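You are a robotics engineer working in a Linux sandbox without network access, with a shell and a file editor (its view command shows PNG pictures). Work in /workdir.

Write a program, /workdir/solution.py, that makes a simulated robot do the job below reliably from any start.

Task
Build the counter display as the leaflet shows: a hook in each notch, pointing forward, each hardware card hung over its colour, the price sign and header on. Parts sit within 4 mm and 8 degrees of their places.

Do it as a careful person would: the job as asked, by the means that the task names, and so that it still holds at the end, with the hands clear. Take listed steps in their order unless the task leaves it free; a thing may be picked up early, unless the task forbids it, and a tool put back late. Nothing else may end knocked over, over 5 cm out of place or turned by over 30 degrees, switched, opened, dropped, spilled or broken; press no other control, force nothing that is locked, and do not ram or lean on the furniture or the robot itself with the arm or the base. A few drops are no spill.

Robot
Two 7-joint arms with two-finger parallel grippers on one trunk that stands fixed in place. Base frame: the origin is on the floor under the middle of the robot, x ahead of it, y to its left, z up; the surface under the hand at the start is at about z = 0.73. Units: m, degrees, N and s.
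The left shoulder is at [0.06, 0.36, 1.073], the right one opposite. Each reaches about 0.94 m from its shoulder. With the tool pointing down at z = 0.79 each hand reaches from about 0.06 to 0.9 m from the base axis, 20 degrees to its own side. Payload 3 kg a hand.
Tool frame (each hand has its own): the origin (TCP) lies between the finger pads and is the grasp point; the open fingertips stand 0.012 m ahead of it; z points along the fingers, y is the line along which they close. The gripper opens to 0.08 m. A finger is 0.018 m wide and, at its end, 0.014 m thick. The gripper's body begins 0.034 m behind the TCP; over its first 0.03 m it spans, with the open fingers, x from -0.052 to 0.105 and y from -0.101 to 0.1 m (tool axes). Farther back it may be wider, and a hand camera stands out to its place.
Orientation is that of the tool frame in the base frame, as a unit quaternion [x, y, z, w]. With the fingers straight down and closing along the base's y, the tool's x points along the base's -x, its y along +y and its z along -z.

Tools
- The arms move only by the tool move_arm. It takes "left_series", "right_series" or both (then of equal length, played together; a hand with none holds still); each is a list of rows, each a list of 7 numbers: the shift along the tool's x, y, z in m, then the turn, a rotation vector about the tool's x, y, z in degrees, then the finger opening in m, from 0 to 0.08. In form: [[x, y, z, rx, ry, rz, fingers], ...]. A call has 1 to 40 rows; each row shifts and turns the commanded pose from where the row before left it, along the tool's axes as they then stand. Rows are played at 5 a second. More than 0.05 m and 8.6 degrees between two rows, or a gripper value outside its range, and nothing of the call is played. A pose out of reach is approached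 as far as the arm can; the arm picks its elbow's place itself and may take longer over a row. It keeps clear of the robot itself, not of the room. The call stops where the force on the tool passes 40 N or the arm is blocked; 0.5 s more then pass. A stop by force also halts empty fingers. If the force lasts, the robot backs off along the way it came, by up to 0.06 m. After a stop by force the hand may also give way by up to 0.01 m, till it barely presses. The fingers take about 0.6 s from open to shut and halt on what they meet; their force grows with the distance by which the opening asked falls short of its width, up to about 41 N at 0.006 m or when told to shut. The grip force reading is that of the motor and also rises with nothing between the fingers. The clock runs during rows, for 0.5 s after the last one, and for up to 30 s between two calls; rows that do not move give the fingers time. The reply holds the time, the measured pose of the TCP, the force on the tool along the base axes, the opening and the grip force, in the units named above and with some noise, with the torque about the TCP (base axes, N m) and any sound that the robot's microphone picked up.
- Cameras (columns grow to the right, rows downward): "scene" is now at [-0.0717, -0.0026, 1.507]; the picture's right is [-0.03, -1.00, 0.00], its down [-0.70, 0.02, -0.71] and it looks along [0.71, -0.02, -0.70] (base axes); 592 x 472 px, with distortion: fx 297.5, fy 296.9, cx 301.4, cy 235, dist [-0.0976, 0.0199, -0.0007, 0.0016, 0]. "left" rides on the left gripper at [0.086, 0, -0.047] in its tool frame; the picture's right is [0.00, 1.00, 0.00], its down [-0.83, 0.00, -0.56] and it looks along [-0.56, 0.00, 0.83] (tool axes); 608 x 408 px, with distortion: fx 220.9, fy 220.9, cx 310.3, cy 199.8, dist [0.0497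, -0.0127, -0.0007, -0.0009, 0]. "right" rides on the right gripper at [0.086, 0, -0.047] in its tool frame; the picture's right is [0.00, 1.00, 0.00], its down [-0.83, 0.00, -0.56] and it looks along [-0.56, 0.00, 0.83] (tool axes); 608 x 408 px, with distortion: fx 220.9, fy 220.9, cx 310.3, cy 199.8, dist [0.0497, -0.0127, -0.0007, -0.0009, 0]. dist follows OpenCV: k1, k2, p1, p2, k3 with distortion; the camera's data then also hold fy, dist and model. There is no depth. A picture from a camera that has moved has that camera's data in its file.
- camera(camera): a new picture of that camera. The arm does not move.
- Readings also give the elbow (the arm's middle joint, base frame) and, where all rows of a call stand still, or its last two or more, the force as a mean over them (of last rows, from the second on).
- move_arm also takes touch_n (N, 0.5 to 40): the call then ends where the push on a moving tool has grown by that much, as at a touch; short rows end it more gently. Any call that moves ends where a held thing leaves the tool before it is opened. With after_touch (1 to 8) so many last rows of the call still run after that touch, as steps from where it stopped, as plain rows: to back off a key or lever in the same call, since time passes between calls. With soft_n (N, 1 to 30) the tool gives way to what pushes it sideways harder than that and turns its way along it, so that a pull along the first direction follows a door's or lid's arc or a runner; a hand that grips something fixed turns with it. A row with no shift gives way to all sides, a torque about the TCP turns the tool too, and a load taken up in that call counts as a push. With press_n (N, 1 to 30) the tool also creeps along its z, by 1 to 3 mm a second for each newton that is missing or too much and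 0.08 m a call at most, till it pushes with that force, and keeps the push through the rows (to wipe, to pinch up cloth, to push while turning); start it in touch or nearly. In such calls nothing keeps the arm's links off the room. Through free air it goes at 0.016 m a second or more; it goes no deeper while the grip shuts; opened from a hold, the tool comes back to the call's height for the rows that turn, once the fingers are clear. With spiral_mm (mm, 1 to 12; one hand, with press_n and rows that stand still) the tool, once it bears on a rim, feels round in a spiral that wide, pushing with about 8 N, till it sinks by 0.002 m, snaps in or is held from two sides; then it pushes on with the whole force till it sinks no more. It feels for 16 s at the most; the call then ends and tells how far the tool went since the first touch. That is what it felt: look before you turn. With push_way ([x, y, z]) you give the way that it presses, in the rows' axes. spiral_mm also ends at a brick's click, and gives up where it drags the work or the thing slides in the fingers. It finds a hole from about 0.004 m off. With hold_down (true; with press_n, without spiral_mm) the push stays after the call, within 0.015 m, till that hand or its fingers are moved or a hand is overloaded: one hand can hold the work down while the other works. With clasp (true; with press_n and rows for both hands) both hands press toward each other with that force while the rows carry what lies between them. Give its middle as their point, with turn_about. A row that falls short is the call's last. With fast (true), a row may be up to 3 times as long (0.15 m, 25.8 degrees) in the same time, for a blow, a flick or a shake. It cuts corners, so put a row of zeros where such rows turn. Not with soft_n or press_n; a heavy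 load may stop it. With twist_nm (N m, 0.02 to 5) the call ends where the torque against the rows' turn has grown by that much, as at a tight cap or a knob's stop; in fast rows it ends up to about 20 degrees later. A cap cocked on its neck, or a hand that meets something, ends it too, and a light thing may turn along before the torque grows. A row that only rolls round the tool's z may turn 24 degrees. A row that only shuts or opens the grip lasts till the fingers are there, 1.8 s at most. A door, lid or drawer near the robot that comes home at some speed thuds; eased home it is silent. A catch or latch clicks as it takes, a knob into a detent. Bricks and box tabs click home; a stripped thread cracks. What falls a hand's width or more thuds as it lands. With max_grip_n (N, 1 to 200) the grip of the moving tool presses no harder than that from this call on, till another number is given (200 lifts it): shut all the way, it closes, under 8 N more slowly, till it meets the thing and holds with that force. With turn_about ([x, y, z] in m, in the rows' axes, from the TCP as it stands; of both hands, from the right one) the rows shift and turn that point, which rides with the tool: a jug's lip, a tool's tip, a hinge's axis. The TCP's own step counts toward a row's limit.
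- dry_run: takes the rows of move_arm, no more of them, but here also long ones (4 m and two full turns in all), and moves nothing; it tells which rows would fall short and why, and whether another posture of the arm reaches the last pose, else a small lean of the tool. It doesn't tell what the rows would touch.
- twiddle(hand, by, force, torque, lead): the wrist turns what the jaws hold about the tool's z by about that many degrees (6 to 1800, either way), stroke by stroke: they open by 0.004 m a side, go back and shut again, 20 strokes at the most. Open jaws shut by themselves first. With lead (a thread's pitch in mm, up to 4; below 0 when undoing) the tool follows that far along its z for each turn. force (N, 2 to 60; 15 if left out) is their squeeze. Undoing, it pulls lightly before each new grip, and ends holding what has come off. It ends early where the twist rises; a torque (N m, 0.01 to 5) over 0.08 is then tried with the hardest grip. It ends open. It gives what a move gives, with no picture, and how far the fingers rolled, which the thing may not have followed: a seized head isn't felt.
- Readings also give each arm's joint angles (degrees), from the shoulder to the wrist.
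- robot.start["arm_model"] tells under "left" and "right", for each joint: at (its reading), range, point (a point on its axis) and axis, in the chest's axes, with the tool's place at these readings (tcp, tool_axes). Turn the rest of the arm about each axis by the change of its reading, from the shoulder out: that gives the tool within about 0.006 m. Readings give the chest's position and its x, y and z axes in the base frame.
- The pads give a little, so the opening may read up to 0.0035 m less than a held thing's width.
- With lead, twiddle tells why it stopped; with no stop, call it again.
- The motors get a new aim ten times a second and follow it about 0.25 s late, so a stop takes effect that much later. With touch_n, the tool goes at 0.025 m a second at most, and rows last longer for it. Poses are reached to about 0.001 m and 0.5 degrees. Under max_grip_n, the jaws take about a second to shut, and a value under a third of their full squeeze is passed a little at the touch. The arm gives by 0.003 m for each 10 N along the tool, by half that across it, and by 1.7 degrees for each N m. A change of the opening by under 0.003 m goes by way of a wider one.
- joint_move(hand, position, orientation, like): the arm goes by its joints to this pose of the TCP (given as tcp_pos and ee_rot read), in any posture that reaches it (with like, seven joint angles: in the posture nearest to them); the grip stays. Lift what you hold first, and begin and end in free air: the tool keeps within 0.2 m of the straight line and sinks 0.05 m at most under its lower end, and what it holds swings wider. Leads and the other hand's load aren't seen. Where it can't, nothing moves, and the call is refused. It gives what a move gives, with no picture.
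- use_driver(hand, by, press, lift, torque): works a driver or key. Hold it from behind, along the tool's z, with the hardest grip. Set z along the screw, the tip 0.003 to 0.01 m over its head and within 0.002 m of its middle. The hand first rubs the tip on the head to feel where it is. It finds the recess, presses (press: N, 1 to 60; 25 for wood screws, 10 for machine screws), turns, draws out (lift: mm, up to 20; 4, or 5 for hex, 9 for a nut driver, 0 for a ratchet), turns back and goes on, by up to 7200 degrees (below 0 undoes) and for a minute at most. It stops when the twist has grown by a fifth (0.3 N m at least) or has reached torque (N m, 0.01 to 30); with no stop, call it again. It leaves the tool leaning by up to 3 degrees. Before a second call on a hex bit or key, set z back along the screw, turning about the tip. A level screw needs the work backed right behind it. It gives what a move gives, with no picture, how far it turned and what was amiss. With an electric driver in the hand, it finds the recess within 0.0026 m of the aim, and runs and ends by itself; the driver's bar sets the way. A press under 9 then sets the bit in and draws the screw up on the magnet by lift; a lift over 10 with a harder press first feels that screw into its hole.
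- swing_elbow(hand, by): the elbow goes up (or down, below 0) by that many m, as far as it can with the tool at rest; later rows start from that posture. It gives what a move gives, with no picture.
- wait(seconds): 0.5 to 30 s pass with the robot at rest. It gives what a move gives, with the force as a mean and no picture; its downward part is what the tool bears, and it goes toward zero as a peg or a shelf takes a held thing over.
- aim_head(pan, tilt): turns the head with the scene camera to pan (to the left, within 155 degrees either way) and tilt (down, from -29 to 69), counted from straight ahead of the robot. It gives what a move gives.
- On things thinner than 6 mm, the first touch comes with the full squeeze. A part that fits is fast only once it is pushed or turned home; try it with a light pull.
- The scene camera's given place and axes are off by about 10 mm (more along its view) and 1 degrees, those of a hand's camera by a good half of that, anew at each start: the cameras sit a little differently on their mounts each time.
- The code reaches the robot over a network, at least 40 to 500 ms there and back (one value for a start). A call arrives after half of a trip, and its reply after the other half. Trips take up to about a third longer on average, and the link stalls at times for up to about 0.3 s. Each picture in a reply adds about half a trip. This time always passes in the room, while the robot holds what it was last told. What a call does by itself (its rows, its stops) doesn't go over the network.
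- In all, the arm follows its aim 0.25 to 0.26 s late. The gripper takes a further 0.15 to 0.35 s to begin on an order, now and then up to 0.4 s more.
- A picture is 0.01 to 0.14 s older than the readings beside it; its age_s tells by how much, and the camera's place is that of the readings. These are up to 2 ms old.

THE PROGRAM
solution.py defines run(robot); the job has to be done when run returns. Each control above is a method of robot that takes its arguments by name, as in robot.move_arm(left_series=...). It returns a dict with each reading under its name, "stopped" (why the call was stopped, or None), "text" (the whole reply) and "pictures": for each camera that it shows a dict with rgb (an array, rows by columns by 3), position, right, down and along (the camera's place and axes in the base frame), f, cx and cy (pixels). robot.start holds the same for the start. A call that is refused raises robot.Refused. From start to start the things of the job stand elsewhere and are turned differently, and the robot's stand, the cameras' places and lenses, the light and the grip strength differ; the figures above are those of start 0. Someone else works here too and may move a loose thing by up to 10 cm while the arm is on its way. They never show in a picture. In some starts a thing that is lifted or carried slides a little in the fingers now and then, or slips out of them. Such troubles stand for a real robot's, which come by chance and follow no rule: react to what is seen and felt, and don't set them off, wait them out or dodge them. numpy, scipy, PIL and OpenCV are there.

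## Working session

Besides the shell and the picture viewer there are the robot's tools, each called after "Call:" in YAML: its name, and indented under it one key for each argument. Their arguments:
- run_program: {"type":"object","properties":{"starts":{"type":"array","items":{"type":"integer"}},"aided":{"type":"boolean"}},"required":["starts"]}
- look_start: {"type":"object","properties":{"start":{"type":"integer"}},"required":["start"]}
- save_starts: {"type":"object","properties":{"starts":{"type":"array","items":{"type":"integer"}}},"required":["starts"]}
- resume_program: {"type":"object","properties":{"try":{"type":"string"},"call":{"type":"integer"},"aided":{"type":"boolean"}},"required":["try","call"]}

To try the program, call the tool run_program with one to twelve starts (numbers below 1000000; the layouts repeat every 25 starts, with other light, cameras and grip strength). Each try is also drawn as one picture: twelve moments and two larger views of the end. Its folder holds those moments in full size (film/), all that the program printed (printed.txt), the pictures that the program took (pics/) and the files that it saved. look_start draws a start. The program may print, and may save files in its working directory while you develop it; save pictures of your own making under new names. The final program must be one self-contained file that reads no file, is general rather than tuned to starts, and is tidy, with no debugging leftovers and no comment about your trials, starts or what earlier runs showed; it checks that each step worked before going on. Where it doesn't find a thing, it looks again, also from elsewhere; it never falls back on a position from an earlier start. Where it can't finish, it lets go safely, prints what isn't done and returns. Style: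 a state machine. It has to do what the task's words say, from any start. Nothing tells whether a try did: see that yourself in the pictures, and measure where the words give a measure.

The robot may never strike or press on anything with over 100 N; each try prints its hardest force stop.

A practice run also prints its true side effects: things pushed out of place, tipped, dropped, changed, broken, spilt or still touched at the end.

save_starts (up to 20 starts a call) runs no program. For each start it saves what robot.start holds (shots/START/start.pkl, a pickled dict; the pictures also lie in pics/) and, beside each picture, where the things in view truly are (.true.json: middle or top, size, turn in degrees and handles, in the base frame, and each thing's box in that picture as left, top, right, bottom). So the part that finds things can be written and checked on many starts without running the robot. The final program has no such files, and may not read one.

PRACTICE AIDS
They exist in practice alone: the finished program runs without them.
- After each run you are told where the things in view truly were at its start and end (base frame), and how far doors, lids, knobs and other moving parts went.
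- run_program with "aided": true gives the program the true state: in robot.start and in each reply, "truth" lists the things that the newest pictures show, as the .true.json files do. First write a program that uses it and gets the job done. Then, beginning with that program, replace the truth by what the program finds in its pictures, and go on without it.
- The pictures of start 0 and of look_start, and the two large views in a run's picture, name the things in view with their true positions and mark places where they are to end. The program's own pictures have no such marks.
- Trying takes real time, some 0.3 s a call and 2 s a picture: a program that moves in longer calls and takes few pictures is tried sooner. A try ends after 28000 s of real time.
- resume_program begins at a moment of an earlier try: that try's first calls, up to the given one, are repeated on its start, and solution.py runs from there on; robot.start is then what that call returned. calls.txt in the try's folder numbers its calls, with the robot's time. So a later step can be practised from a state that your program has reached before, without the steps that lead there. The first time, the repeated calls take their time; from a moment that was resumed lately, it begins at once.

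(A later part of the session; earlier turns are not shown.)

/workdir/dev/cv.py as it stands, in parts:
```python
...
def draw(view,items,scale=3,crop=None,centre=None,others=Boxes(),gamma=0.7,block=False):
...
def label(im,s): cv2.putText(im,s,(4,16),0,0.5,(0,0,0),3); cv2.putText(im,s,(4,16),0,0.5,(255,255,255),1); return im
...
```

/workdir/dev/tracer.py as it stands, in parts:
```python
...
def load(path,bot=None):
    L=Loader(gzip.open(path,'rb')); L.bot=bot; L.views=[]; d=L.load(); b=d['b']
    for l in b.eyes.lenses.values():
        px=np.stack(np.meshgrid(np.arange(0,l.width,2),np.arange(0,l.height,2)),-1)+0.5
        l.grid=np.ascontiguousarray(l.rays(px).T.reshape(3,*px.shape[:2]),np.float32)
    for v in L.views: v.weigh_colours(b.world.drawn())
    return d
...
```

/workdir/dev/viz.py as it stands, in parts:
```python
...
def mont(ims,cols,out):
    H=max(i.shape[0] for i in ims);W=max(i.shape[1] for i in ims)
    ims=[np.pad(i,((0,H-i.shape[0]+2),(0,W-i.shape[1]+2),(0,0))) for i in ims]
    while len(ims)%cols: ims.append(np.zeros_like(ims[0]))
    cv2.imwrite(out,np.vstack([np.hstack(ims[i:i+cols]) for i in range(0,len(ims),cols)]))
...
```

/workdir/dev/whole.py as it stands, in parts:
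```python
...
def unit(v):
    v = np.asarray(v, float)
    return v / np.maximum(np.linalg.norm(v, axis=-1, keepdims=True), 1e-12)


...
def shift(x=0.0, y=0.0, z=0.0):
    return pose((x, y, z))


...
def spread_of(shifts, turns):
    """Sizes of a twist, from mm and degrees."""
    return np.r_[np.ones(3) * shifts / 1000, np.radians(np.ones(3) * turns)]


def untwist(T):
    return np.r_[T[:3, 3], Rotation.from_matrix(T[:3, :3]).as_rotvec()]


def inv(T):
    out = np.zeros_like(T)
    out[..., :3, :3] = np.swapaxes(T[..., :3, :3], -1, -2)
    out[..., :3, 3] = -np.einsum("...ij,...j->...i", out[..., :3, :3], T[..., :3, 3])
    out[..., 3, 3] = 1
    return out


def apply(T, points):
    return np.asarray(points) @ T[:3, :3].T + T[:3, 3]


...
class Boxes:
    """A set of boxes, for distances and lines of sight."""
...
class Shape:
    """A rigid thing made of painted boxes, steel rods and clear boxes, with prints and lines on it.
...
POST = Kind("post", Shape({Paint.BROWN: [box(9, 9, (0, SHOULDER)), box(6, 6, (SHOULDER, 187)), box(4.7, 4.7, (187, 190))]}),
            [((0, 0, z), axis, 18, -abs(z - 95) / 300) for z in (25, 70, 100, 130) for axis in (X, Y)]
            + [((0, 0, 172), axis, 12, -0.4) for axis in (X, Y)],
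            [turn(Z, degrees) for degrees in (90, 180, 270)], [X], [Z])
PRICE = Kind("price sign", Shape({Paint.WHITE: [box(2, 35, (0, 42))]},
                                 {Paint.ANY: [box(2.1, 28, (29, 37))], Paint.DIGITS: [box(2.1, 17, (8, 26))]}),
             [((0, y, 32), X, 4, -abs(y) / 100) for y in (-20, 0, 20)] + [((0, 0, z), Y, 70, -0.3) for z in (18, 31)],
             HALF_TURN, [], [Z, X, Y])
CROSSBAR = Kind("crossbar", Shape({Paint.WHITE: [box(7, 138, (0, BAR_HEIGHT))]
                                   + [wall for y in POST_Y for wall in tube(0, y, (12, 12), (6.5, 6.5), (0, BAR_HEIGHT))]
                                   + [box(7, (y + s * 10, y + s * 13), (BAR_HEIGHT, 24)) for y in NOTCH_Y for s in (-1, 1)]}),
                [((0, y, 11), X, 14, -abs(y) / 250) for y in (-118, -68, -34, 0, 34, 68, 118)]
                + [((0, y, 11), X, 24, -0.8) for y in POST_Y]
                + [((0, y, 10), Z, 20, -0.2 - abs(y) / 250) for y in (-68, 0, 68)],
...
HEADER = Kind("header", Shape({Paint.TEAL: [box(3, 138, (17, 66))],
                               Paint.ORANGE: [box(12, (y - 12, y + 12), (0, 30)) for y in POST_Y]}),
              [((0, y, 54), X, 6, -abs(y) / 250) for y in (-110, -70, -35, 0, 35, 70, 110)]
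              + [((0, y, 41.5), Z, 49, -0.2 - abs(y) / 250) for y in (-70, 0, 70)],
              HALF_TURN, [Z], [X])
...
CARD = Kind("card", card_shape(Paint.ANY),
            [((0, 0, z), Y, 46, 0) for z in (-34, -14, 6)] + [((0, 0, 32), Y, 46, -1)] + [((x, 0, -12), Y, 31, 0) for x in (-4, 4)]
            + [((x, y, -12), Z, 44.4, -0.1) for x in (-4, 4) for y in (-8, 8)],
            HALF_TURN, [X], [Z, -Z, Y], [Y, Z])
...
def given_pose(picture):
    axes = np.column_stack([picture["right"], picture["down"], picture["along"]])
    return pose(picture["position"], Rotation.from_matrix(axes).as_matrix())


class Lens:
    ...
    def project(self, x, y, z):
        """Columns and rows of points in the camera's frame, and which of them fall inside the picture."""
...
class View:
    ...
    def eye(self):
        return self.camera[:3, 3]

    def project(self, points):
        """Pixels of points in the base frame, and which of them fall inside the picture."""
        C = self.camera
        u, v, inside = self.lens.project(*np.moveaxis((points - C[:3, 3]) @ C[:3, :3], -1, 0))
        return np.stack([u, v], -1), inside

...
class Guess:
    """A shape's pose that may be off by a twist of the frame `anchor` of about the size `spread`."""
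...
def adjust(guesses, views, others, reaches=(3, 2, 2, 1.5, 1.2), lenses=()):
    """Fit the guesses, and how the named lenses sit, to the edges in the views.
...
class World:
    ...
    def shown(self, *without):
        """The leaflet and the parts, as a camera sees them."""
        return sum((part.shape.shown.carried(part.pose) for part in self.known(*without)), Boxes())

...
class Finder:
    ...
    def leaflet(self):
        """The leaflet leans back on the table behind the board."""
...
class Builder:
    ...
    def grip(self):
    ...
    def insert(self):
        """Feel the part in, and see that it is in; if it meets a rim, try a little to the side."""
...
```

```bash
cd /workdir && ls -t v | head -60 | tr '\n' ' '; echo; ls pics | head; ls runs/004_start3/pics | head -40 | tr '\n' ' '; cat up.py; cat dev/cv.py
```

```text
a.png f48.png f46.png f31.png f44.png f30.png f41.png f29.png f38.png f28.png f27.png f36.png f26.png f35.png f25.png f33.png b.png a2.png a1.png d35.png d34.png d33.png d32.png d31.png d30.png d29.png d28.png d27.png d26.png d25.png d24.png d23.png d22.png d21.png d20.png d19.png d18.png d17.png d16.png d15.png d14.png d13.png d12.png d11.png d10.png d09.png d08.png d07.png d06.png d05.png d04.png d03.png d02.png d01.png d00.png c.png 
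000_left.json 000_left.png 000_right.json 000_right.png 000_scene.json 000_scene.png 002_right.json 002_right.png 004_right.json 004_right.png 007_right.json 007_right.png 009_right.json 009_right.png 011_right.json 011_right.png 014_right.json 014_right.png 016_right.json 016_right.png 018_right.json 018_right.png 021_right.json 021_right.png 023_right.json 023_right.png 026_left.json 026_left.png 028_left.json 028_left.png 030_left.json 030_left.png 033_left.json 033_left.png import sys,cv2
# up.py in out x0 y0 x1 y1 scale [rot180]
a=sys.argv
im=cv2.imread(a[1])
x0,y0,x1,y1=map(int,a[3:7]); s=float(a[7])
c=im[y0:y1,x0:x1]
c=cv2.resize(c,None,fx=s,fy=s,interpolation=cv2.INTER_CUBIC)
if len(a)>8: c=c[::-1,::-1]
cv2.imwrite(a[2],c)
"""case viewer helpers"""
import sys,glob,os
sys.path.insert(0,'/workdir/dev')
import tracer
from tracer import *
from viz import mont
def case(run,n,kind=''):
    f=sorted(glob.glob('/workdir/runs/%s/case%04d_%s*.pk'%(run,n,kind)))[0]; d=load(f); d['file']=f; return d
def draw(view,items,scale=3,crop=None,centre=None,others=Boxes(),gamma=0.7,block=False):
    im=cv2.resize(view.rgb[...,::-1],None,fx=scale,fy=scale,interpolation=cv2.INTER_CUBIC)
    im=(255*(im/255.)**gamma).astype(np.uint8); allp=[]
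    if block:
        m=cv2.resize(np.uint8(np.isfinite(view.render(view.blockers)[0])),None,fx=2*scale,fy=2*scale,interpolation=cv2.INTER_NEAREST)
        cv2.drawContours(im,cv2.findContours(m,cv2.RETR_LIST,cv2.CHAIN_APPROX_NONE)[0],-1,(0,255,255),1)
    for k,(sh,T) in enumerate(items):
        w=view.seen_edges(sh,T,others+view.blockers)
        if not len(w): continue
        uv=(view.project(view.edges(sh,T,w)[0])[0]+0.5)*scale-0.5; allp.append(uv)
        for u,v in uv: cv2.circle(im,(int(round(u*16)),int(round(v*16))),16,[(255,0,255),(0,255,0),(255,255,0)][k%3],-1,cv2.LINE_AA,4)
    if crop is not None:
        c=(view.project(np.array(centre))[0]+0.5)*scale if centre is not None else allp[0].mean(0) if allp else np.array(im.shape[1::-1])/2
        w,h=crop; im=cv2.getRectSubPix(im,(w,h),(float(round(c[0]))-0.5*(1-w%2),float(round(c[1]))-0.5*(1-h%2)))
    return np.ascontiguousarray(im[::-1,::-1])
def label(im,s): cv2.putText(im,s,(4,16),0,0.5,(0,0,0),3); cv2.putText(im,s,(4,16),0,0.5,(255,255,255),1); return im
if __name__=='__main__':
    ims=[]; run=sys.argv[1]; sc=float(sys.argv[2])
    for n in map(int,sys.argv[3:]):
        d=case(run,n); p=d['part']; v=d['views'][-1]; F=Finder(d['b'].world,p,d['views'])
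        g=F.in_hand(d['tool'],d['width']) if 'tool' in d else F.follow(*d['poses'])
        print(n,stats(F,g,'tool' in d))
        ims.append(label(draw(v,[(p.shape,p.pose),(p.shape,g.pose)],sc,(520,440),block=True),str(n)))
    mont(ims,3,'/workdir/v/a.png')
```

```bash
cd /workdir/dev && cat > leaf.py <<'EOF'
import sys,glob; sys.path.insert(0,'/workdir/dev')
from tracer import *
best=[]
for run in ('012_start52','012_start32','012_start54','012_start73','012_start66'):
    d=load(sorted(glob.glob('/workdir/runs/%s/state*_choose.pk'%run))[1]); b=d['b']; T=b.world.leaflet.pose
    for f in glob.glob('/workdir/runs/%s/pics/*.json'%run):
        if 'true' in f or 'scene' in f: continue
        j=json.load(open(f)); side='left' if 'left' in f else 'right'; L=b.eyes.lenses[side]
        C=given_pose(j)@L.correction
        for name,p in (('a',(0,0.1,0.2)),('b',(0,-0.1,0.2)),('c',(0,0.1,0.07)),('d',(0,-0.1,0.07))):
            q=apply(inv(C)@T,p); u,v,ins=L.project(*q)
            face=unit(C[:3,3]-apply(T,p))@-T[:3,0]
            if ins and 60<u<540 and 60<v<330 and face>0.5: best.append((np.linalg.norm(q)/face**.5,name,f,C,L,T))
ims=[]
for name in 'abcd':
    for r in sorted([x for x in best if x[1]==name],key=lambda x:x[0])[:40:14]:
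        _,_,f,C,L,T=r; print(name,round(r[0],3),f)
        g=np.stack(np.meshgrid(np.linspace(0.21,-0.21,630),np.linspace(0.297,0,445)),-1); P=np.concatenate([0*g[...,:1],g],-1)
        u,v,_=L.project(*np.moveaxis(apply(inv(C)@T,P),-1,0))
        ims.append(cv2.remap(cv2.imread(f[:-5]+'.png'),np.float32(u),np.float32(v),cv2.INTER_CUBIC))
from viz import mont
mont(ims,3,'/workdir/v/a.png')
EOF
python leaf.py
```

```text
a 0.324 /workdir/runs/012_start73/pics/269_left.json
a 0.407 /workdir/runs/012_start32/pics/308_left.json
a 0.429 /workdir/runs/012_start32/pics/696_right.json
b 0.294 /workdir/runs/012_start54/pics/129_left.json
b 0.34 /workdir/runs/012_start66/pics/172_right.json
b 0.419 /workdir/runs/012_start66/pics/565_left.json
c 0.256 /workdir/runs/012_start52/pics/486_right.json
c 0.291 /workdir/runs/012_start54/pics/569_left.json
c 0.307 /workdir/runs/012_start32/pics/650_left.json
d 0.261 /workdir/runs/012_start52/pics/195_right.json
d 0.302 /workdir/runs/012_start52/pics/142_right.json
d 0.313 /workdir/runs/012_start66/pics/097_right.json
```

View /workdir/v/a.png

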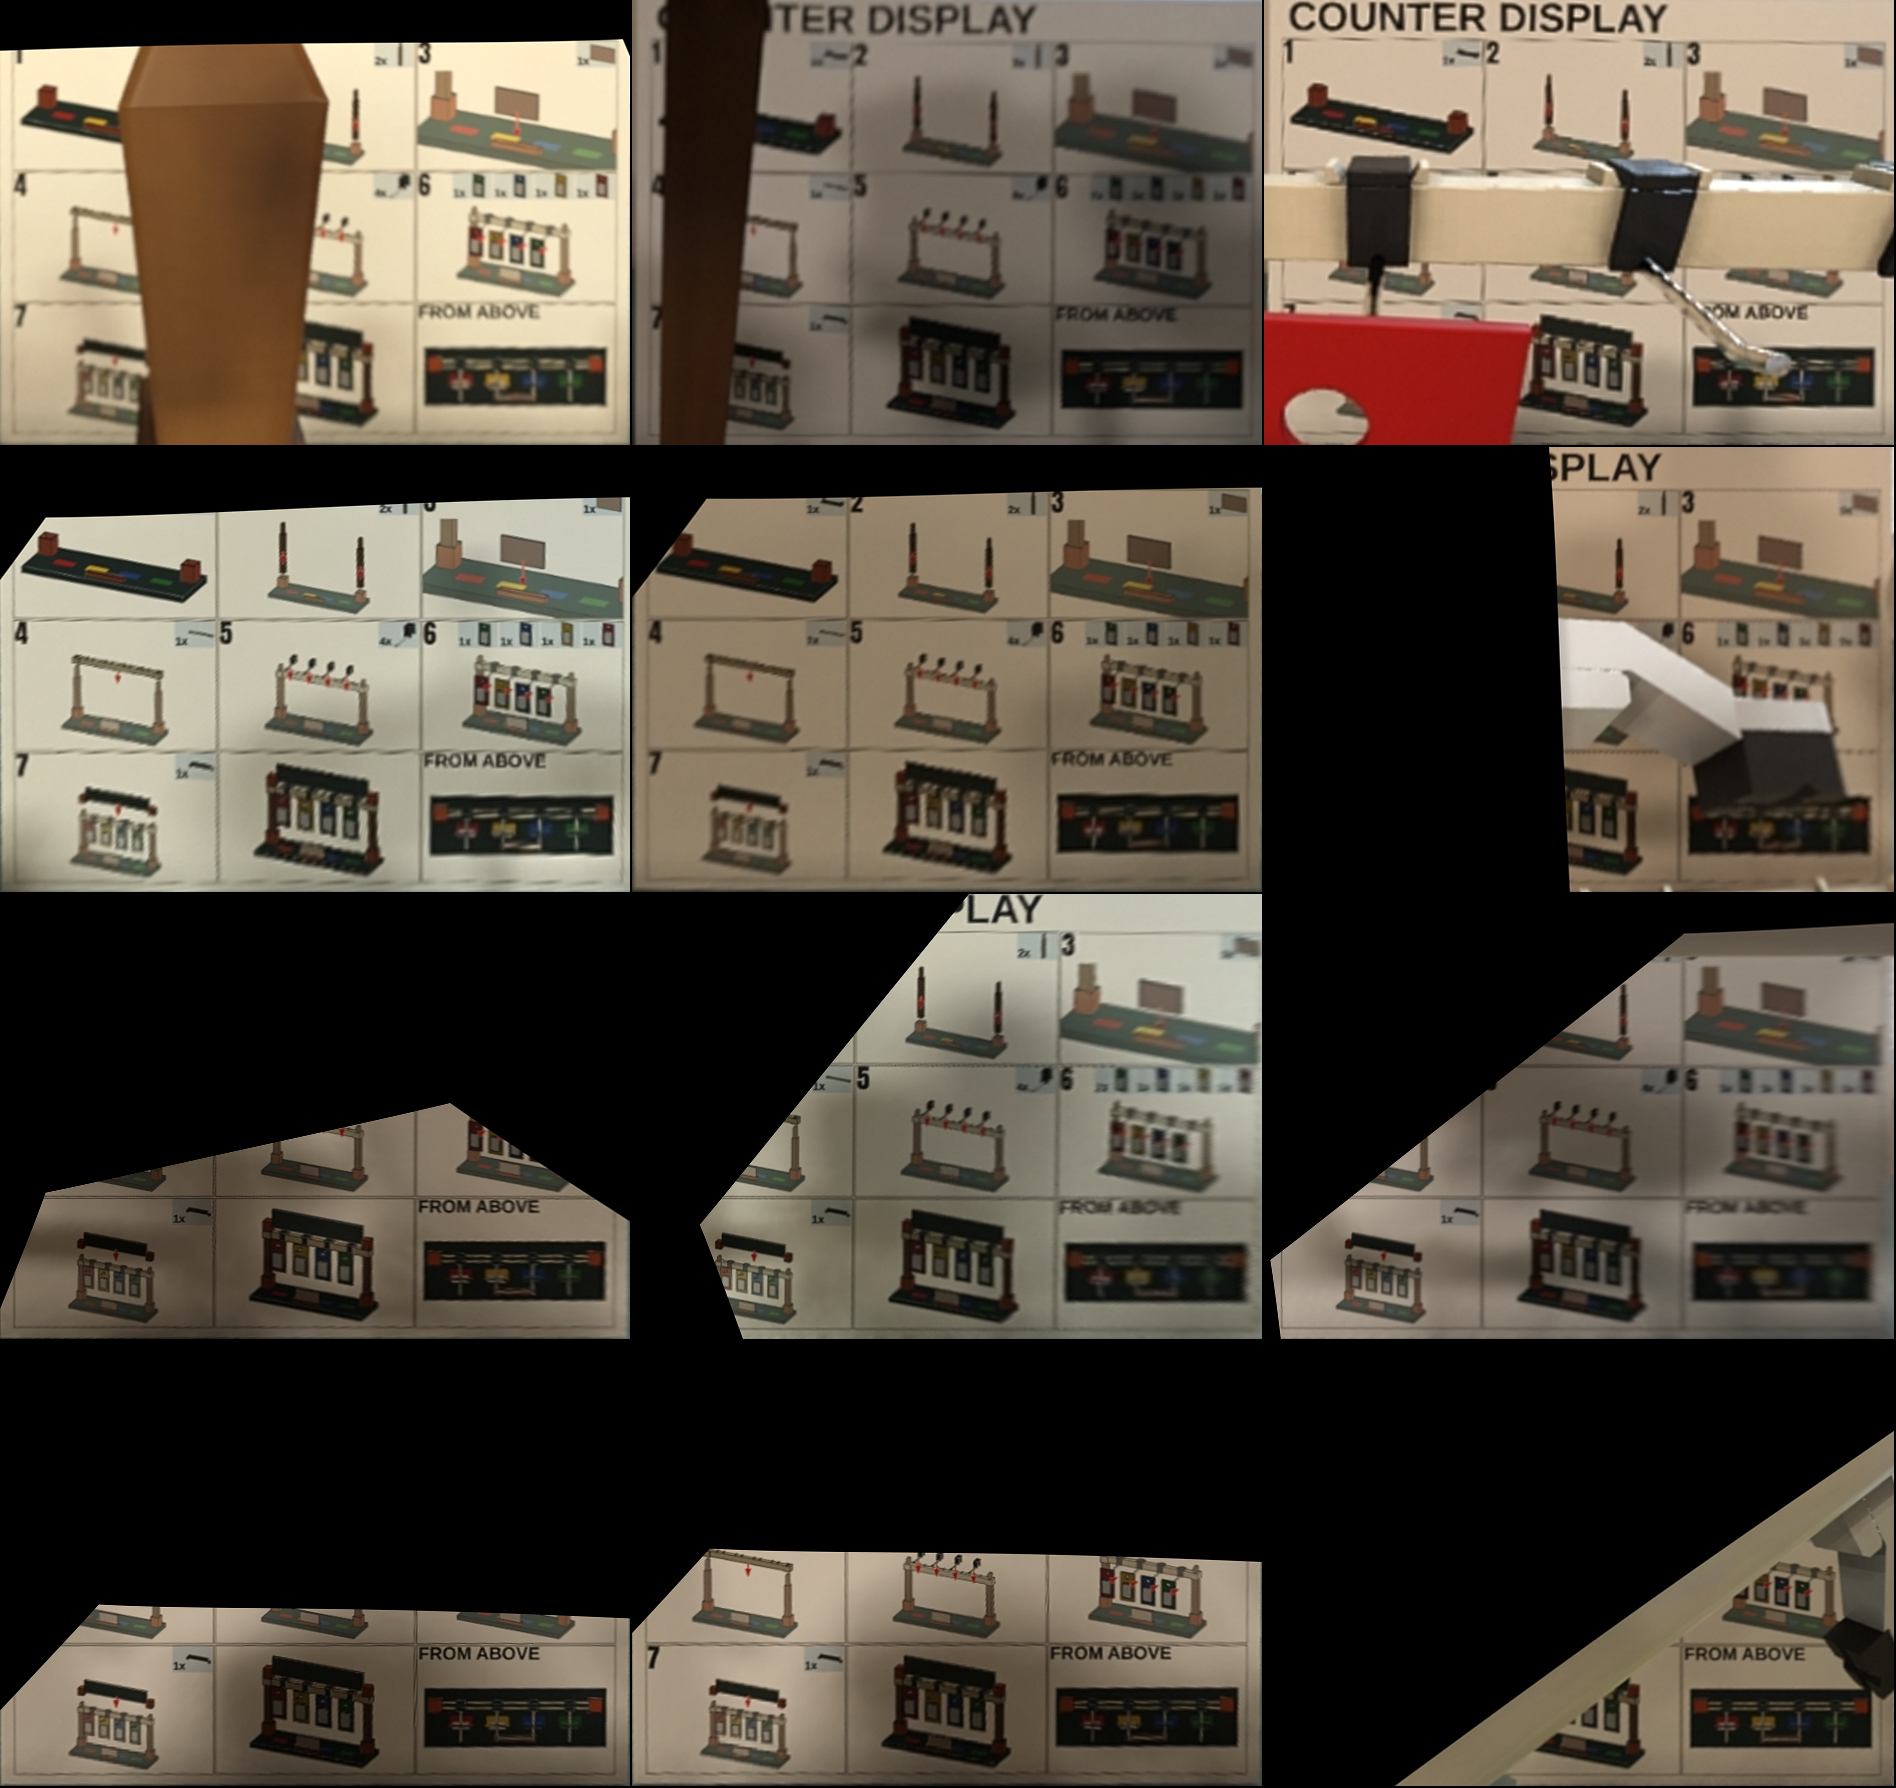

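```bash
cd /workdir/dev && cat > leaf2.py <<'EOF'
import sys,glob; sys.path.insert(0,'/workdir/dev')
from tracer import *
best=[]
y0,y1,z0,z1=-0.062,-0.205,0.072,0.012
for run in ('012_start52','012_start32','012_start54','012_start73','012_start66','012_start43','012_start55'):
    d=load(sorted(glob.glob('/workdir/runs/%s/state*_choose.pk'%run))[2]); b=d['b']; T=b.world.leaflet.pose
    for f in glob.glob('/workdir/runs/%s/pics/*.json'%run):
        if 'true' in f or 'scene' in f: continue
        j=json.load(open(f)); side='left' if 'left' in f else 'right'; L=b.eyes.lenses[side]
        C=given_pose(j)@L.correction
        P=np.array([(0,y0,z0),(0,y1,z0),(0,y1,z1),(0,y0,z1)])
        u,v,ins=L.project(*apply(inv(C)@T,P).T)
        if ins.all(): best.append((-min(np.hypot(u[0]-u[3],v[0]-v[3])/60,np.hypot(u[1]-u[2],v[1]-v[2])/60,np.hypot(u[0]-u[1],v[0]-v[1])/143),f,C,L,T))
ims=[]
g=np.stack(np.meshgrid(np.linspace(y0,y1,858),np.linspace(z0,z1,360)),-1); P=np.concatenate([0*g[...,:1],g],-1)
for s,f,C,L,T in sorted(best,key=lambda x:x[0])[:160]:
    u,v,_=L.project(*np.moveaxis(apply(inv(C)@T,P),-1,0))
    ims.append((s,f,cv2.remap(cv2.imread(f[:-5]+'.png'),np.float32(u),np.float32(v),cv2.INTER_LANCZOS4)))
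def norm(im):
    im=np.float32(im); return im/np.percentile(im.reshape(-1,3),85,axis=0)
ref=[im for s,f,im in ims if '012_start52/pics/195_right' in f][0]; ref=norm(ref)
for it in range(2):
    got=[]
    for s,f,im in ims:
        im=norm(im)
        try: c,H=cv2.findTransformECC(cv2.resize(ref.mean(2),None,fx=.25,fy=.25,interpolation=cv2.INTER_AREA),cv2.resize(im.mean(2),None,fx=.25,fy=.25,interpolation=cv2.INTER_AREA),np.eye(2,3,dtype=np.float32),cv2.MOTION_AFFINE,(3,80,1e-5),None,3)
        except cv2.error: continue
        H[:,2]*=4
        if c>0.97:
            w=cv2.warpAffine(im,H,(858,360),flags=cv2.INTER_CUBIC|cv2.WARP_INVERSE_MAP,borderMode=cv2.BORDER_REPLICATE)
            got.append((np.abs(np.diff(cv2.GaussianBlur(w[100:280,60:800].mean(2),(0,0),1.5),axis=0)).mean(),w))
    got.sort(key=lambda x:-x[0]); print(len(got)); ref=np.mean([w for _,w in got[:25]],0)
sharp=ref+1.5*(ref-cv2.GaussianBlur(ref,(0,0),5))
out=np.uint8(255*np.clip(sharp,0,1)**0.55); cv2.imwrite('/workdir/v/a.png',cv2.resize(out,None,fx=2,fy=2,interpolation=cv2.INTER_CUBIC))
EOF
python leaf2.py
```

```text
21
45
```

View /workdir/v/a.png

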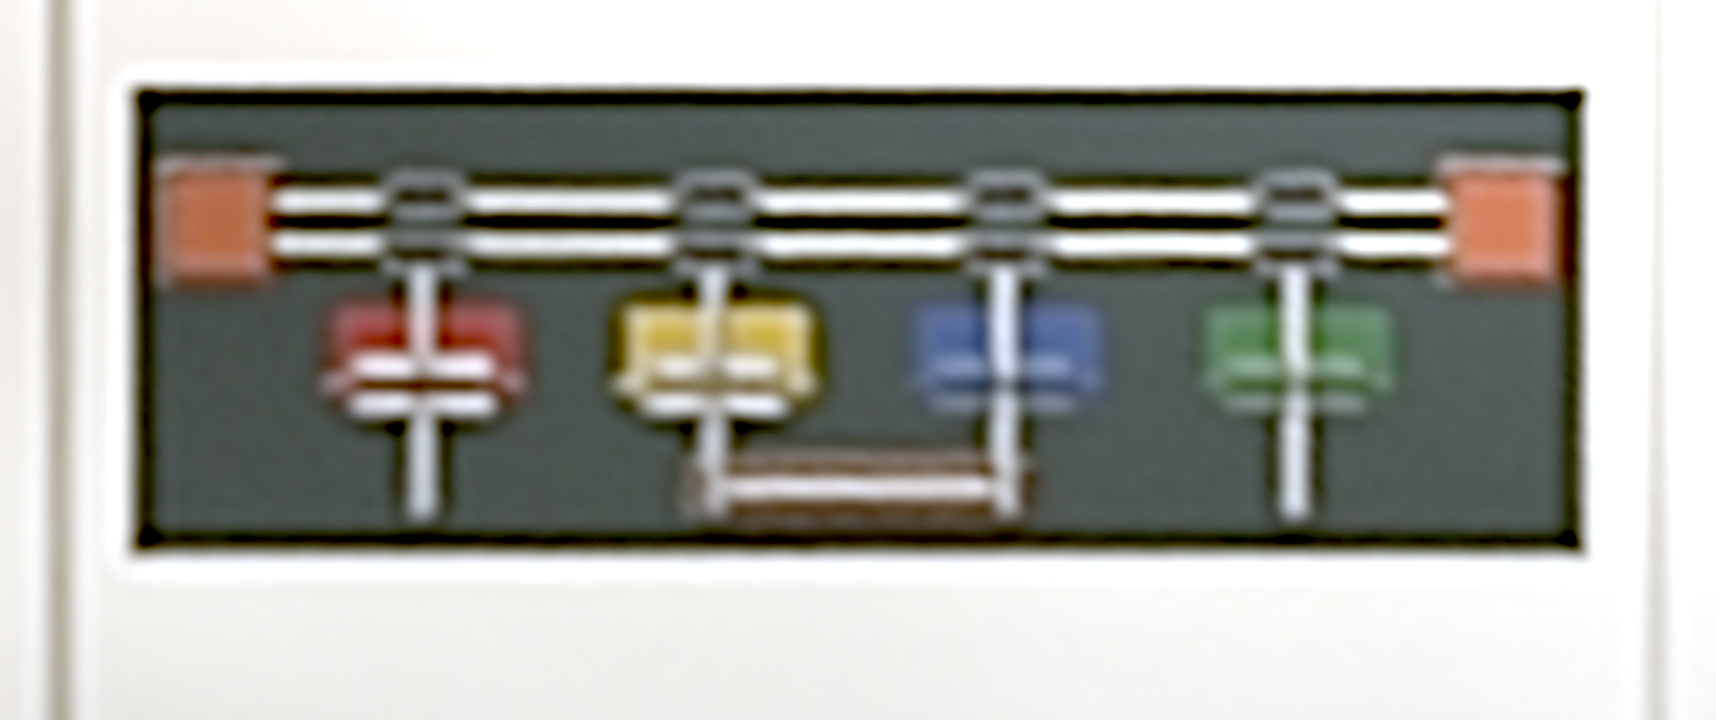

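```bash
cd /workdir
ls runs/012_start52/film; cd dev; python - <<'EOF'
import cv2,glob
from viz import mont
ims=[]
for s in (52,73,54,32,66):
    fs=sorted(glob.glob('/workdir/runs/012_start%d/img/*.png'%s))[-4:]
    ims+= [cv2.imread(fs[0])[::-1,::-1].copy(),cv2.imread(fs[3])[::-1,::-1].copy()]
mont(ims[:9],3,'/workdir/v/a.png')
EOF
```

```text
00_0s.png
01_36s.png
02_116s.png
03_177s.png
04_245s.png
05_380s.png
06_524s.png
07_808s.png
08_946s.png
09_1108s.png
10_1368s.png
11_1526s.png
```

View /workdir/v/a.png

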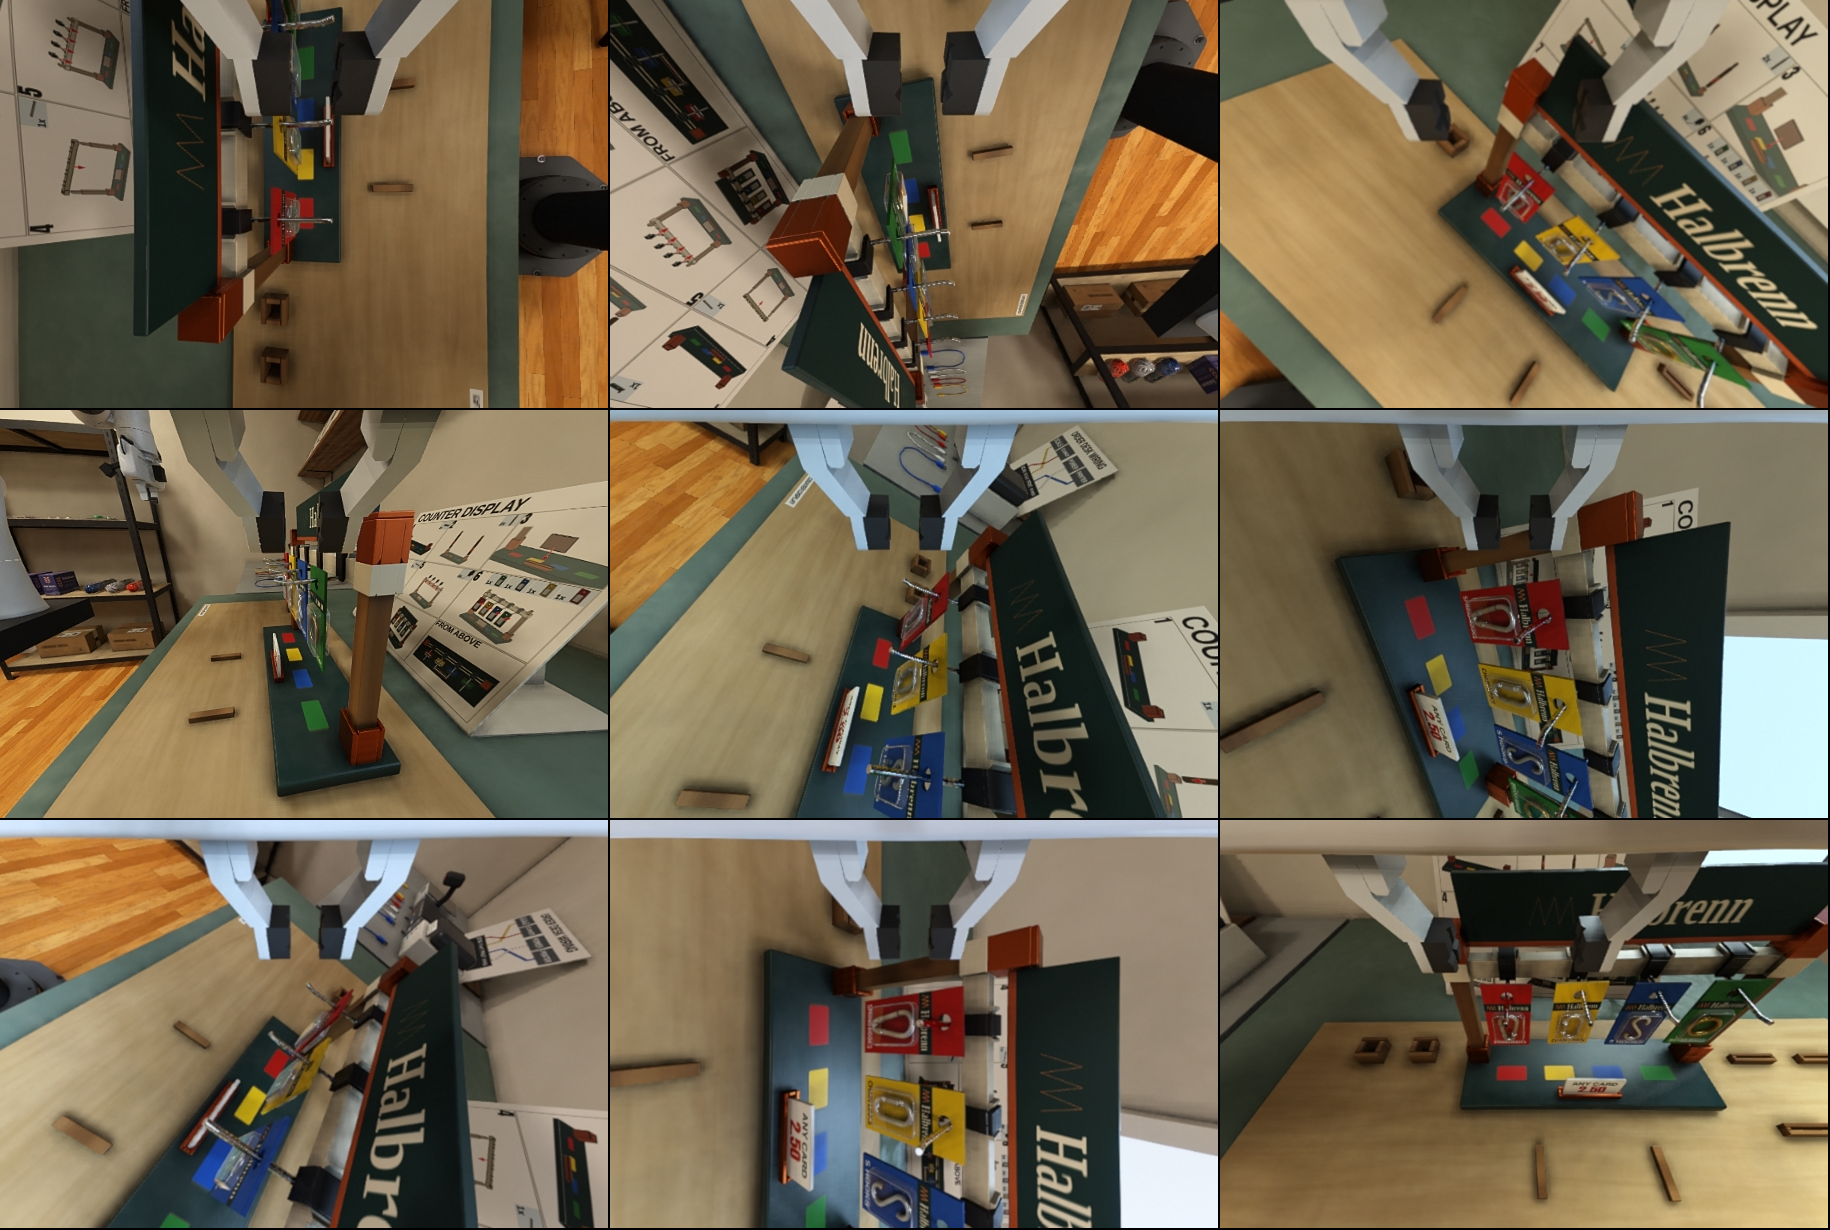

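```bash
cd /workdir/dev && cat > h1.py <<'EOF'
import sys,glob,gzip,pickle,os
sys.path.insert(0,'/workdir/dev')
import numpy as np
from whole import *
class L(pickle.Unpickler):
    def persistent_load(s,p): return p if p[0] in('kind',) else None
np.set_printoptions(precision=1,suppress=True,linewidth=200)
MID={'post':POST,'price sign':PRICE,'crossbar':CROSSBAR,'header':HEADER}
for run in sorted(glob.glob('/workdir/runs/012_*')):
    rows={}
    for f in sorted(glob.glob(run+'/case*_hand_*.pk')):
        d=L(gzip.open(f,'rb')).load(); p=d['part']
        if p.name not in MID and 'card' not in p.name: continue
        K=MID.get(p.name,CARD); mid=apply(p.pose,K.shape.middle)
        c=[t for t in d['truth'] if all(w in t['name'] for w in p.name.split())]
        if not c: continue
        t=min(c,key=lambda t:np.linalg.norm(np.array(t['centre'])-mid))
        arm=[a for a in d['b'].rig.arms if a.load is p][0]
        if not arm.grip.firm[0]: continue
        T=d['tool']; G=inv(p.pose)@T
        rows.setdefault((arm.side,K.name),[]).append((1000*apply(inv(T),t['centre'])[1],1000*apply(inv(T),mid)[1],np.degrees(np.arccos(np.abs(G[:3,1]).max()))))
    print(run[-10:],' | '.join('%s %s n%d true %.1f±%.1f est %.1f ang %.1f/%.1f'%(k[0][0],k[1][:4],len(v),np.median(np.array(v)[:,0]),np.std(np.array(v)[:,0]),np.median(np.array(v)[:,1]),np.median(np.array(v)[:,2]),np.max(np.array(v)[:,2])) for k,v in sorted(rows.items())))
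EOF
python h1.py
```

```text
12_start32 l card n10 true -0.2±0.2 est 0.9 ang 0.2/0.6 | l cros n5 true 0.1±0.4 est 0.0 ang nan/nan | l head n5 true -0.3±0.2 est 0.9 ang 0.1/0.2 | l post n23 true -0.3±0.4 est -0.9 ang nan/nan | r card n19 true 0.1±3.8 est 0.4 ang nan/nan | r post n5 true 0.3±0.2 est 0.1 ang nan/nan | r pric n11 true -0.1±0.3 est 0.0 ang nan/nan
12_start43 l head n2 true 0.1±0.2 est 0.2 ang 0.3/0.6 | l post n21 true 0.1±0.4 est 0.0 ang 0.5/1.0 | r card n19 true -0.2±0.4 est -0.3 ang nan/nan | r cros n5 true -0.1±0.2 est -0.6 ang nan/nan | r post n21 true -0.3±0.4 est -0.5 ang 2.5/3.1 | r pric n5 true 0.4±0.4 est -0.7 ang 0.3/0.8
12_start52 l card n5 true -0.1±0.2 est 0.4 ang nan/nan | l post n5 true 0.2±0.4 est -0.0 ang nan/nan | r card n28 true -0.0±0.4 est 0.0 ang nan/nan | r cros n5 true -0.2±0.2 est -0.6 ang 0.4/0.5 | r head n9 true -0.1±0.4 est 0.0 ang nan/nan | r post n14 true -0.2±0.4 est -0.1 ang nan/nan | r pric n10 true -0.1±0.4 est -1.3 ang nan/nan
12_start54 l card n5 true -0.3±0.4 est 0.8 ang 0.2/1.1 | l head n5 true -0.0±0.4 est 0.0 ang nan/nan | l post n12 true -0.0±0.3 est 0.1 ang nan/nan | r card n19 true -0.0±3.6 est -0.4 ang nan/nan | r cros n5 true 0.4±0.3 est -0.5 ang 0.2/0.3 | r pric n6 true 0.1±0.3 est -0.6 ang 0.2/0.3
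12_start55 l card n5 true 0.2±0.1 est 0.3 ang 0.3/1.4 | l head n2 true -0.3±0.3 est -0.0 ang 0.1/0.1 | l post n10 true -0.1±0.5 est 0.0 ang nan/nan | l pric n5 true 0.1±0.3 est 0.3 ang nan/nan | r card n32 true 0.0±2.9 est -0.0 ang nan/nan | r cros n5 true -0.8±0.3 est -0.5 ang nan/nan | r pric n5 true -0.2±0.4 est 0.5 ang nan/nan
12_start66 l card n10 true 0.1±0.3 est 0.9 ang nan/nan | l head n5 true 0.2±0.3 est 0.2 ang nan/nan | l post n5 true -0.1±0.4 est 0.0 ang 0.5/1.2 | r card n12 true -0.0±3.4 est 0.7 ang nan/nan | r cros n5 true 1.5±0.2 est 0.5 ang nan/nan | r post n23 true 0.1±0.5 est 1.2 ang 1.4/2.9 | r pric n8 true -0.0±0.3 est 0.1 ang 0.8/1.5
12_start73 l card n10 true 0.2±0.3 est 0.4 ang nan/nan | l post n7 true -0.2±0.6 est 0.3 ang 0.1/1.0 | r card n12 true 0.2±4.4 est 0.8 ang nan/nan | r cros n5 true -0.2±0.3 est -0.0 ang nan/nan | r head n5 true 0.3±0.3 est 0.1 ang 0.2/0.6 | r post n10 true 0.1±0.3 est 0.9 ang nan/nan | r pric n8 true 0.0±0.4 est 0.2 ang nan/nan/workdir/dev/h1.py:21: RuntimeWarning: invalid value encountered in arccos
  rows.setdefault((arm.side,K.name),[]).append((1000*apply(inv(T),t['centre'])[1],1000*apply(inv(T),mid)[1],np.degrees(np.arccos(np.abs(G[:3,1]).max()))))
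```

```bash
cd /workdir/dev && cat > p1.py <<'EOF'
import sys,glob; sys.path.insert(0,'/workdir/dev')
from cv import *
ims=[]
for run in ('012_start52','012_start32','012_start54'):
    d=load(sorted(glob.glob('/workdir/runs/%s/state*_choose.pk'%run))[0]); b=d['b']; E=b.eyes
    for arm in b.rig.arms:
        v=[v for v in E.views if v.lens is E.lenses[arm.side]][1]
        tool=v.given@inv(E.mounts[arm])
        sh=Shape({Paint.BLACK:[box(9,(s*40,s*54.6),(-6,12.5)) for s in(-1,1)]},spacing=0.001)
        v.blockers=Boxes()
        a=draw(v,[(sh,tool)],6,(300,420),apply(tool,(0,0.047,0))); c=draw(v,[],6,(300,420),apply(tool,(0,-0.047,0)))
        ims.append(np.hstack([a,c])); print(run,arm.side,untwist(E.lenses[arm.side].correction)*U)
mont(ims,3,'/workdir/v/a.png')
EOF
python p1.py
```

```text
012_start52 left [-0.7  4.6 -2.8 -0.4 -0.6  0.1]
012_start52 right [ 4.2  3.2 20.3  0.4  0.5  0. ]
012_start32 left [  4.4  -0.7 -12.6  -0.    0.1  -0.1]
012_start32 right [ 7.6  0.2 -1.4  0.2 -0.1  0.2]
012_start54 left [-1.1 -0.8 -9.3 -1.   0.1 -0.2]
012_start54 right [-1.5  0.9 -8.7  0.4 -0.5  0. ]
```

View /workdir/v/a.png

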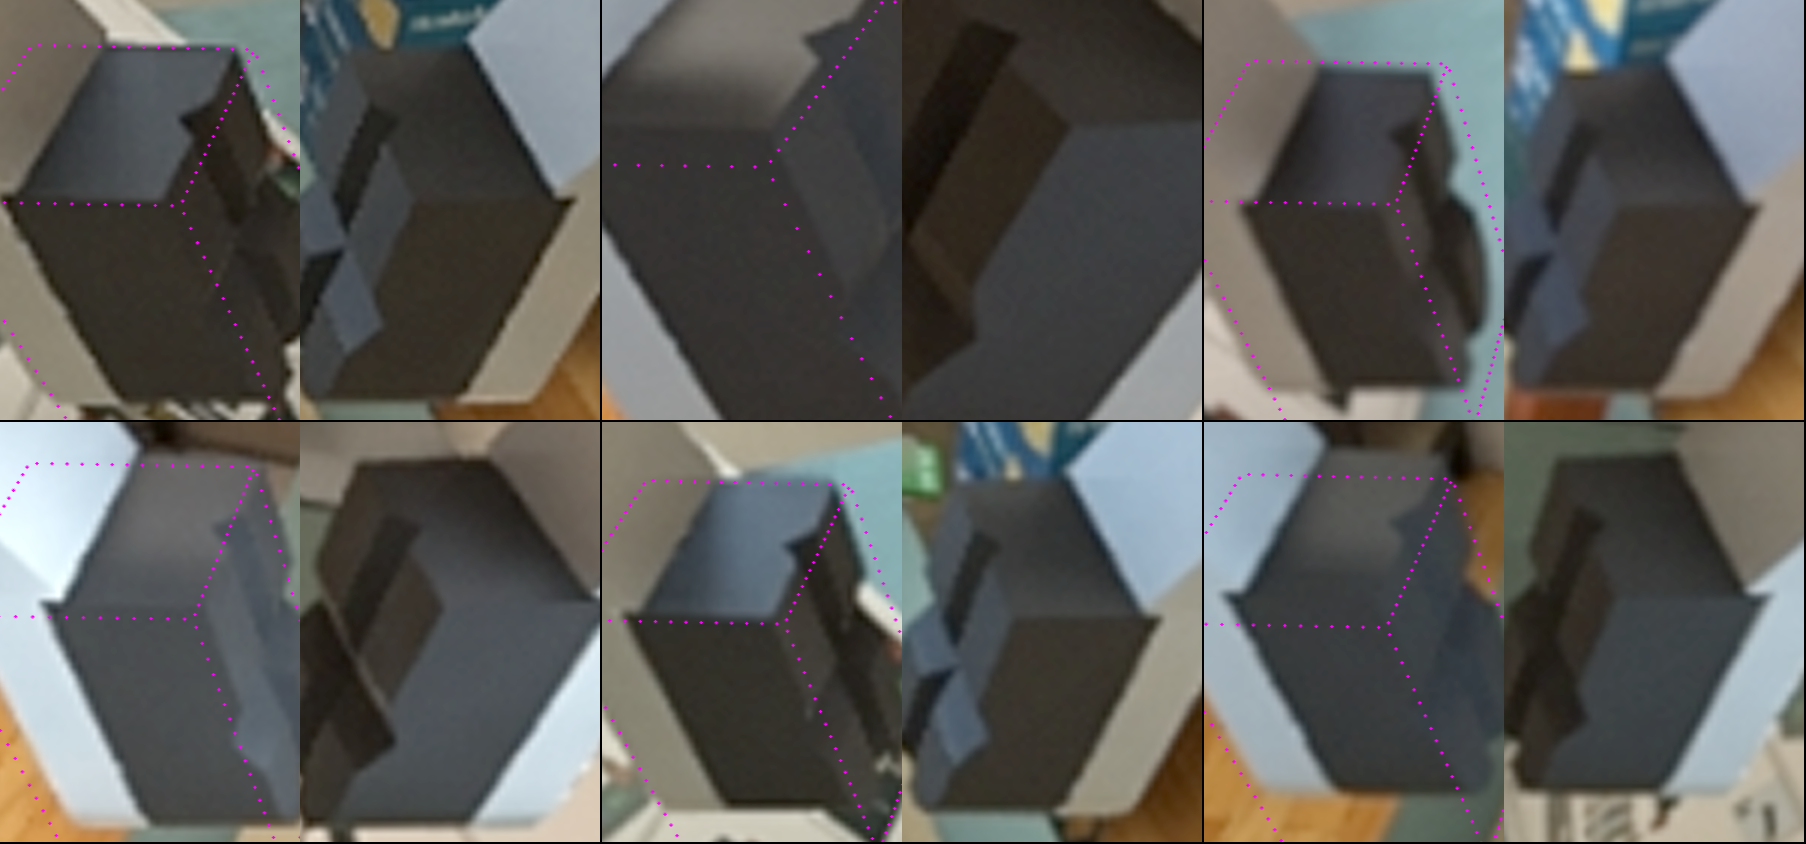

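```bash
cd /workdir/dev && cat > p2.py <<'EOF'
import sys,glob; sys.path.insert(0,'/workdir/dev')
from cv import *
np.set_printoptions(precision=2)
out=[]
for run in sorted(os.path.basename(r) for r in glob.glob('/workdir/runs/01[012]_*')):
    fs=sorted(glob.glob('/workdir/runs/%s/state*_choose.pk'%run))
    try: d=load(fs[0])
    except Exception as e: print(run,'no',repr(e)[:60]); continue
    b=d['b']; E=b.eyes; w=b.world
    y0=min((-.03,-.08,-.13),key=lambda y:abs(y-w.board[1,3])); true=shift(0.725,y0,0.74)
    print(run,'board err',untwist(inv(true)@w.board)*U,len(E.views))
    lenses=[E.lenses[a.side] for a in b.rig.arms]; old=[l.correction for l in lenses]
    g=Guess(PLINTH,true,spread_of(0.02,0.003)); adjust([g],E.views,w.shown(),(4,3,2,2,1.5,1.2),lenses=lenses)
    for a,l,c in zip(b.rig.arms,lenses,old):
        C=E.mounts[a]; print('   ',a.side,'change',untwist(inv(c)@l.correction)*U,'at tcp',1000*(C@l.correction@inv(c)@inv(C))[:3,3])
        vs=[v for v in E.views if v.lens is l]
        out.append(dict(run=run,side=a.side,mount=C,old=c,new=l.correction,lens=l,rgb=np.mean([np.float32(v.rgb) for v in vs],0).astype(np.uint8),one=vs[0].rgb))
pickle.dump(out,open('pads.pkl','wb'))
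EOF
python p2.py
```

```text
010_start10 no IndexError('list index out of range')
010_start19 no IndexError('list index out of range')
011_start10 board err [ 0.19 -1.46  0.72 -0.02  0.03 -0.15] 20
    left change [-0.5   0.03  0.6   0.02  0.04 -0.12] at tcp [-0.35 -0.34  0.5 ]
    right change [-0.57 -0.26  0.49 -0.01  0.07 -0.13] at tcp [-0.06 -0.37  0.54]
011_start19 board err [ 0.05 -0.86  0.18 -0.01  0.05 -0.02] 22
    left change [-0.1   0.61  0.19  0.07  0.02 -0.  ] at tcp [-0.55 -0.05 -0.08]
    right change [-0.45 -0.14  0.02 -0.    0.06 -0.01] at tcp [ 0.1  -0.35  0.09]
012_start32 board err [ 0.62 -1.03  0.1  -0.01  0.04 -0.06] 20
    left change [-0.7   0.27  0.18  0.    0.07 -0.02] at tcp [-0.33 -0.57  0.  ]
    right change [-0.25  0.1  -0.08  0.    0.04 -0.07] at tcp [-0.05 -0.14 -0.12]
012_start43 board err [ 1.06  0.03  0.97  0.    0.04 -0.01] 20
    left change [-0.38 -0.42  0.95 -0.11  0.07  0.01] at tcp [-0.29 -0.28  0.87]
    right change [-0.06  0.05  0.63 -0.01  0.04 -0.02] at tcp [-0.41  0.01  0.47]
012_start52 board err [ 0.72 -0.33  0.31 -0.01  0.03 -0.02] 20
    left change [-0.04  0.13  0.07  0.   -0.01 -0.01] at tcp [-0.14 -0.05 -0.01]
    right change [-0.15  0.17  0.04  0.02  0.03 -0.02] at tcp [-0.15 -0.1  -0.03]
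012_start54 board err [ 0.85 -0.51  0.42 -0.01  0.04 -0.05] 20
    left change [-0.22  0.13  0.21  0.    0.02 -0.03] at tcp [-0.23 -0.17  0.1 ]
    right change [-0.19 -0.06  0.16 -0.02  0.03 -0.05] at tcp [-0.06 -0.1   0.13]
012_start55 board err [-0.45  0.06  0.9  -0.    0.04 -0.08] 20
    left change [ 0.06 -0.13  0.77  0.04 -0.01 -0.07] at tcp [-0.29  0.1   0.78]
    right change [-0.11 -0.37  0.78  0.    0.02 -0.06] at tcp [-0.14 -0.03  0.85]
012_start66 board err [ 0.46 -1.1   0.19 -0.01  0.04 -0.06] 20
    left change [-0.4   0.13  0.08 -0.01 -0.   -0.07] at tcp [-0.16 -0.35 -0.03]
    right change [-0.42  0.01  0.01 -0.    0.06 -0.06] at tcp [-0.01 -0.28  0.  ]
012_start73 board err [ 0.23 -0.81  0.47  0.02  0.03 -0.05] 20
    left change [-0.2  -0.07  0.32  0.    0.01 -0.04] at tcp [-0.12 -0.16  0.3 ]
    right change [-0.15  0.03  0.29  0.03  0.02 -0.05] at tcp [-0.17 -0.09  0.26]
```

```bash
cd /workdir/dev && cat > p3.py <<'EOF'
import sys,glob; sys.path.insert(0,'/workdir/dev')
from cv import *
out=pickle.load(open('pads.pkl','rb')); ims=[]
for o in out:
    C=o['mount']@o['new']; row=[]
    for s in (-1,1):
        y,z=np.meshgrid(s*np.linspace(36,56,150)[::s],np.linspace(-16,16,240))
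        P=np.stack([0*y+9,y,z],-1)/1000; u,v,_=o['lens'].project(*np.moveaxis(apply(inv(C),P),-1,0))
        im=cv2.remap(np.ascontiguousarray(o['rgb'][...,::-1]),np.float32(u),np.float32(v),cv2.INTER_CUBIC); im=(255*(im/255.)**0.6).astype(np.uint8)
        for zz in (-6,12): im[int(round((zz+16)*7.5)),::4]=(255,0,255)
        for yy in (40,50): im[::4,int(round((yy-36 if s>0 else 56-yy)*7.5))]=(255,0,255)
        row.append(im)
    ims.append(label(np.hstack(row),o['run'][9:]+o['side'][0]+str((untwist(o['new'])*U)[[1,2,3]].round(1))))
mont(ims,6,'/workdir/v/a.png')
EOF
python p3.py
```

```text
(no output)
```

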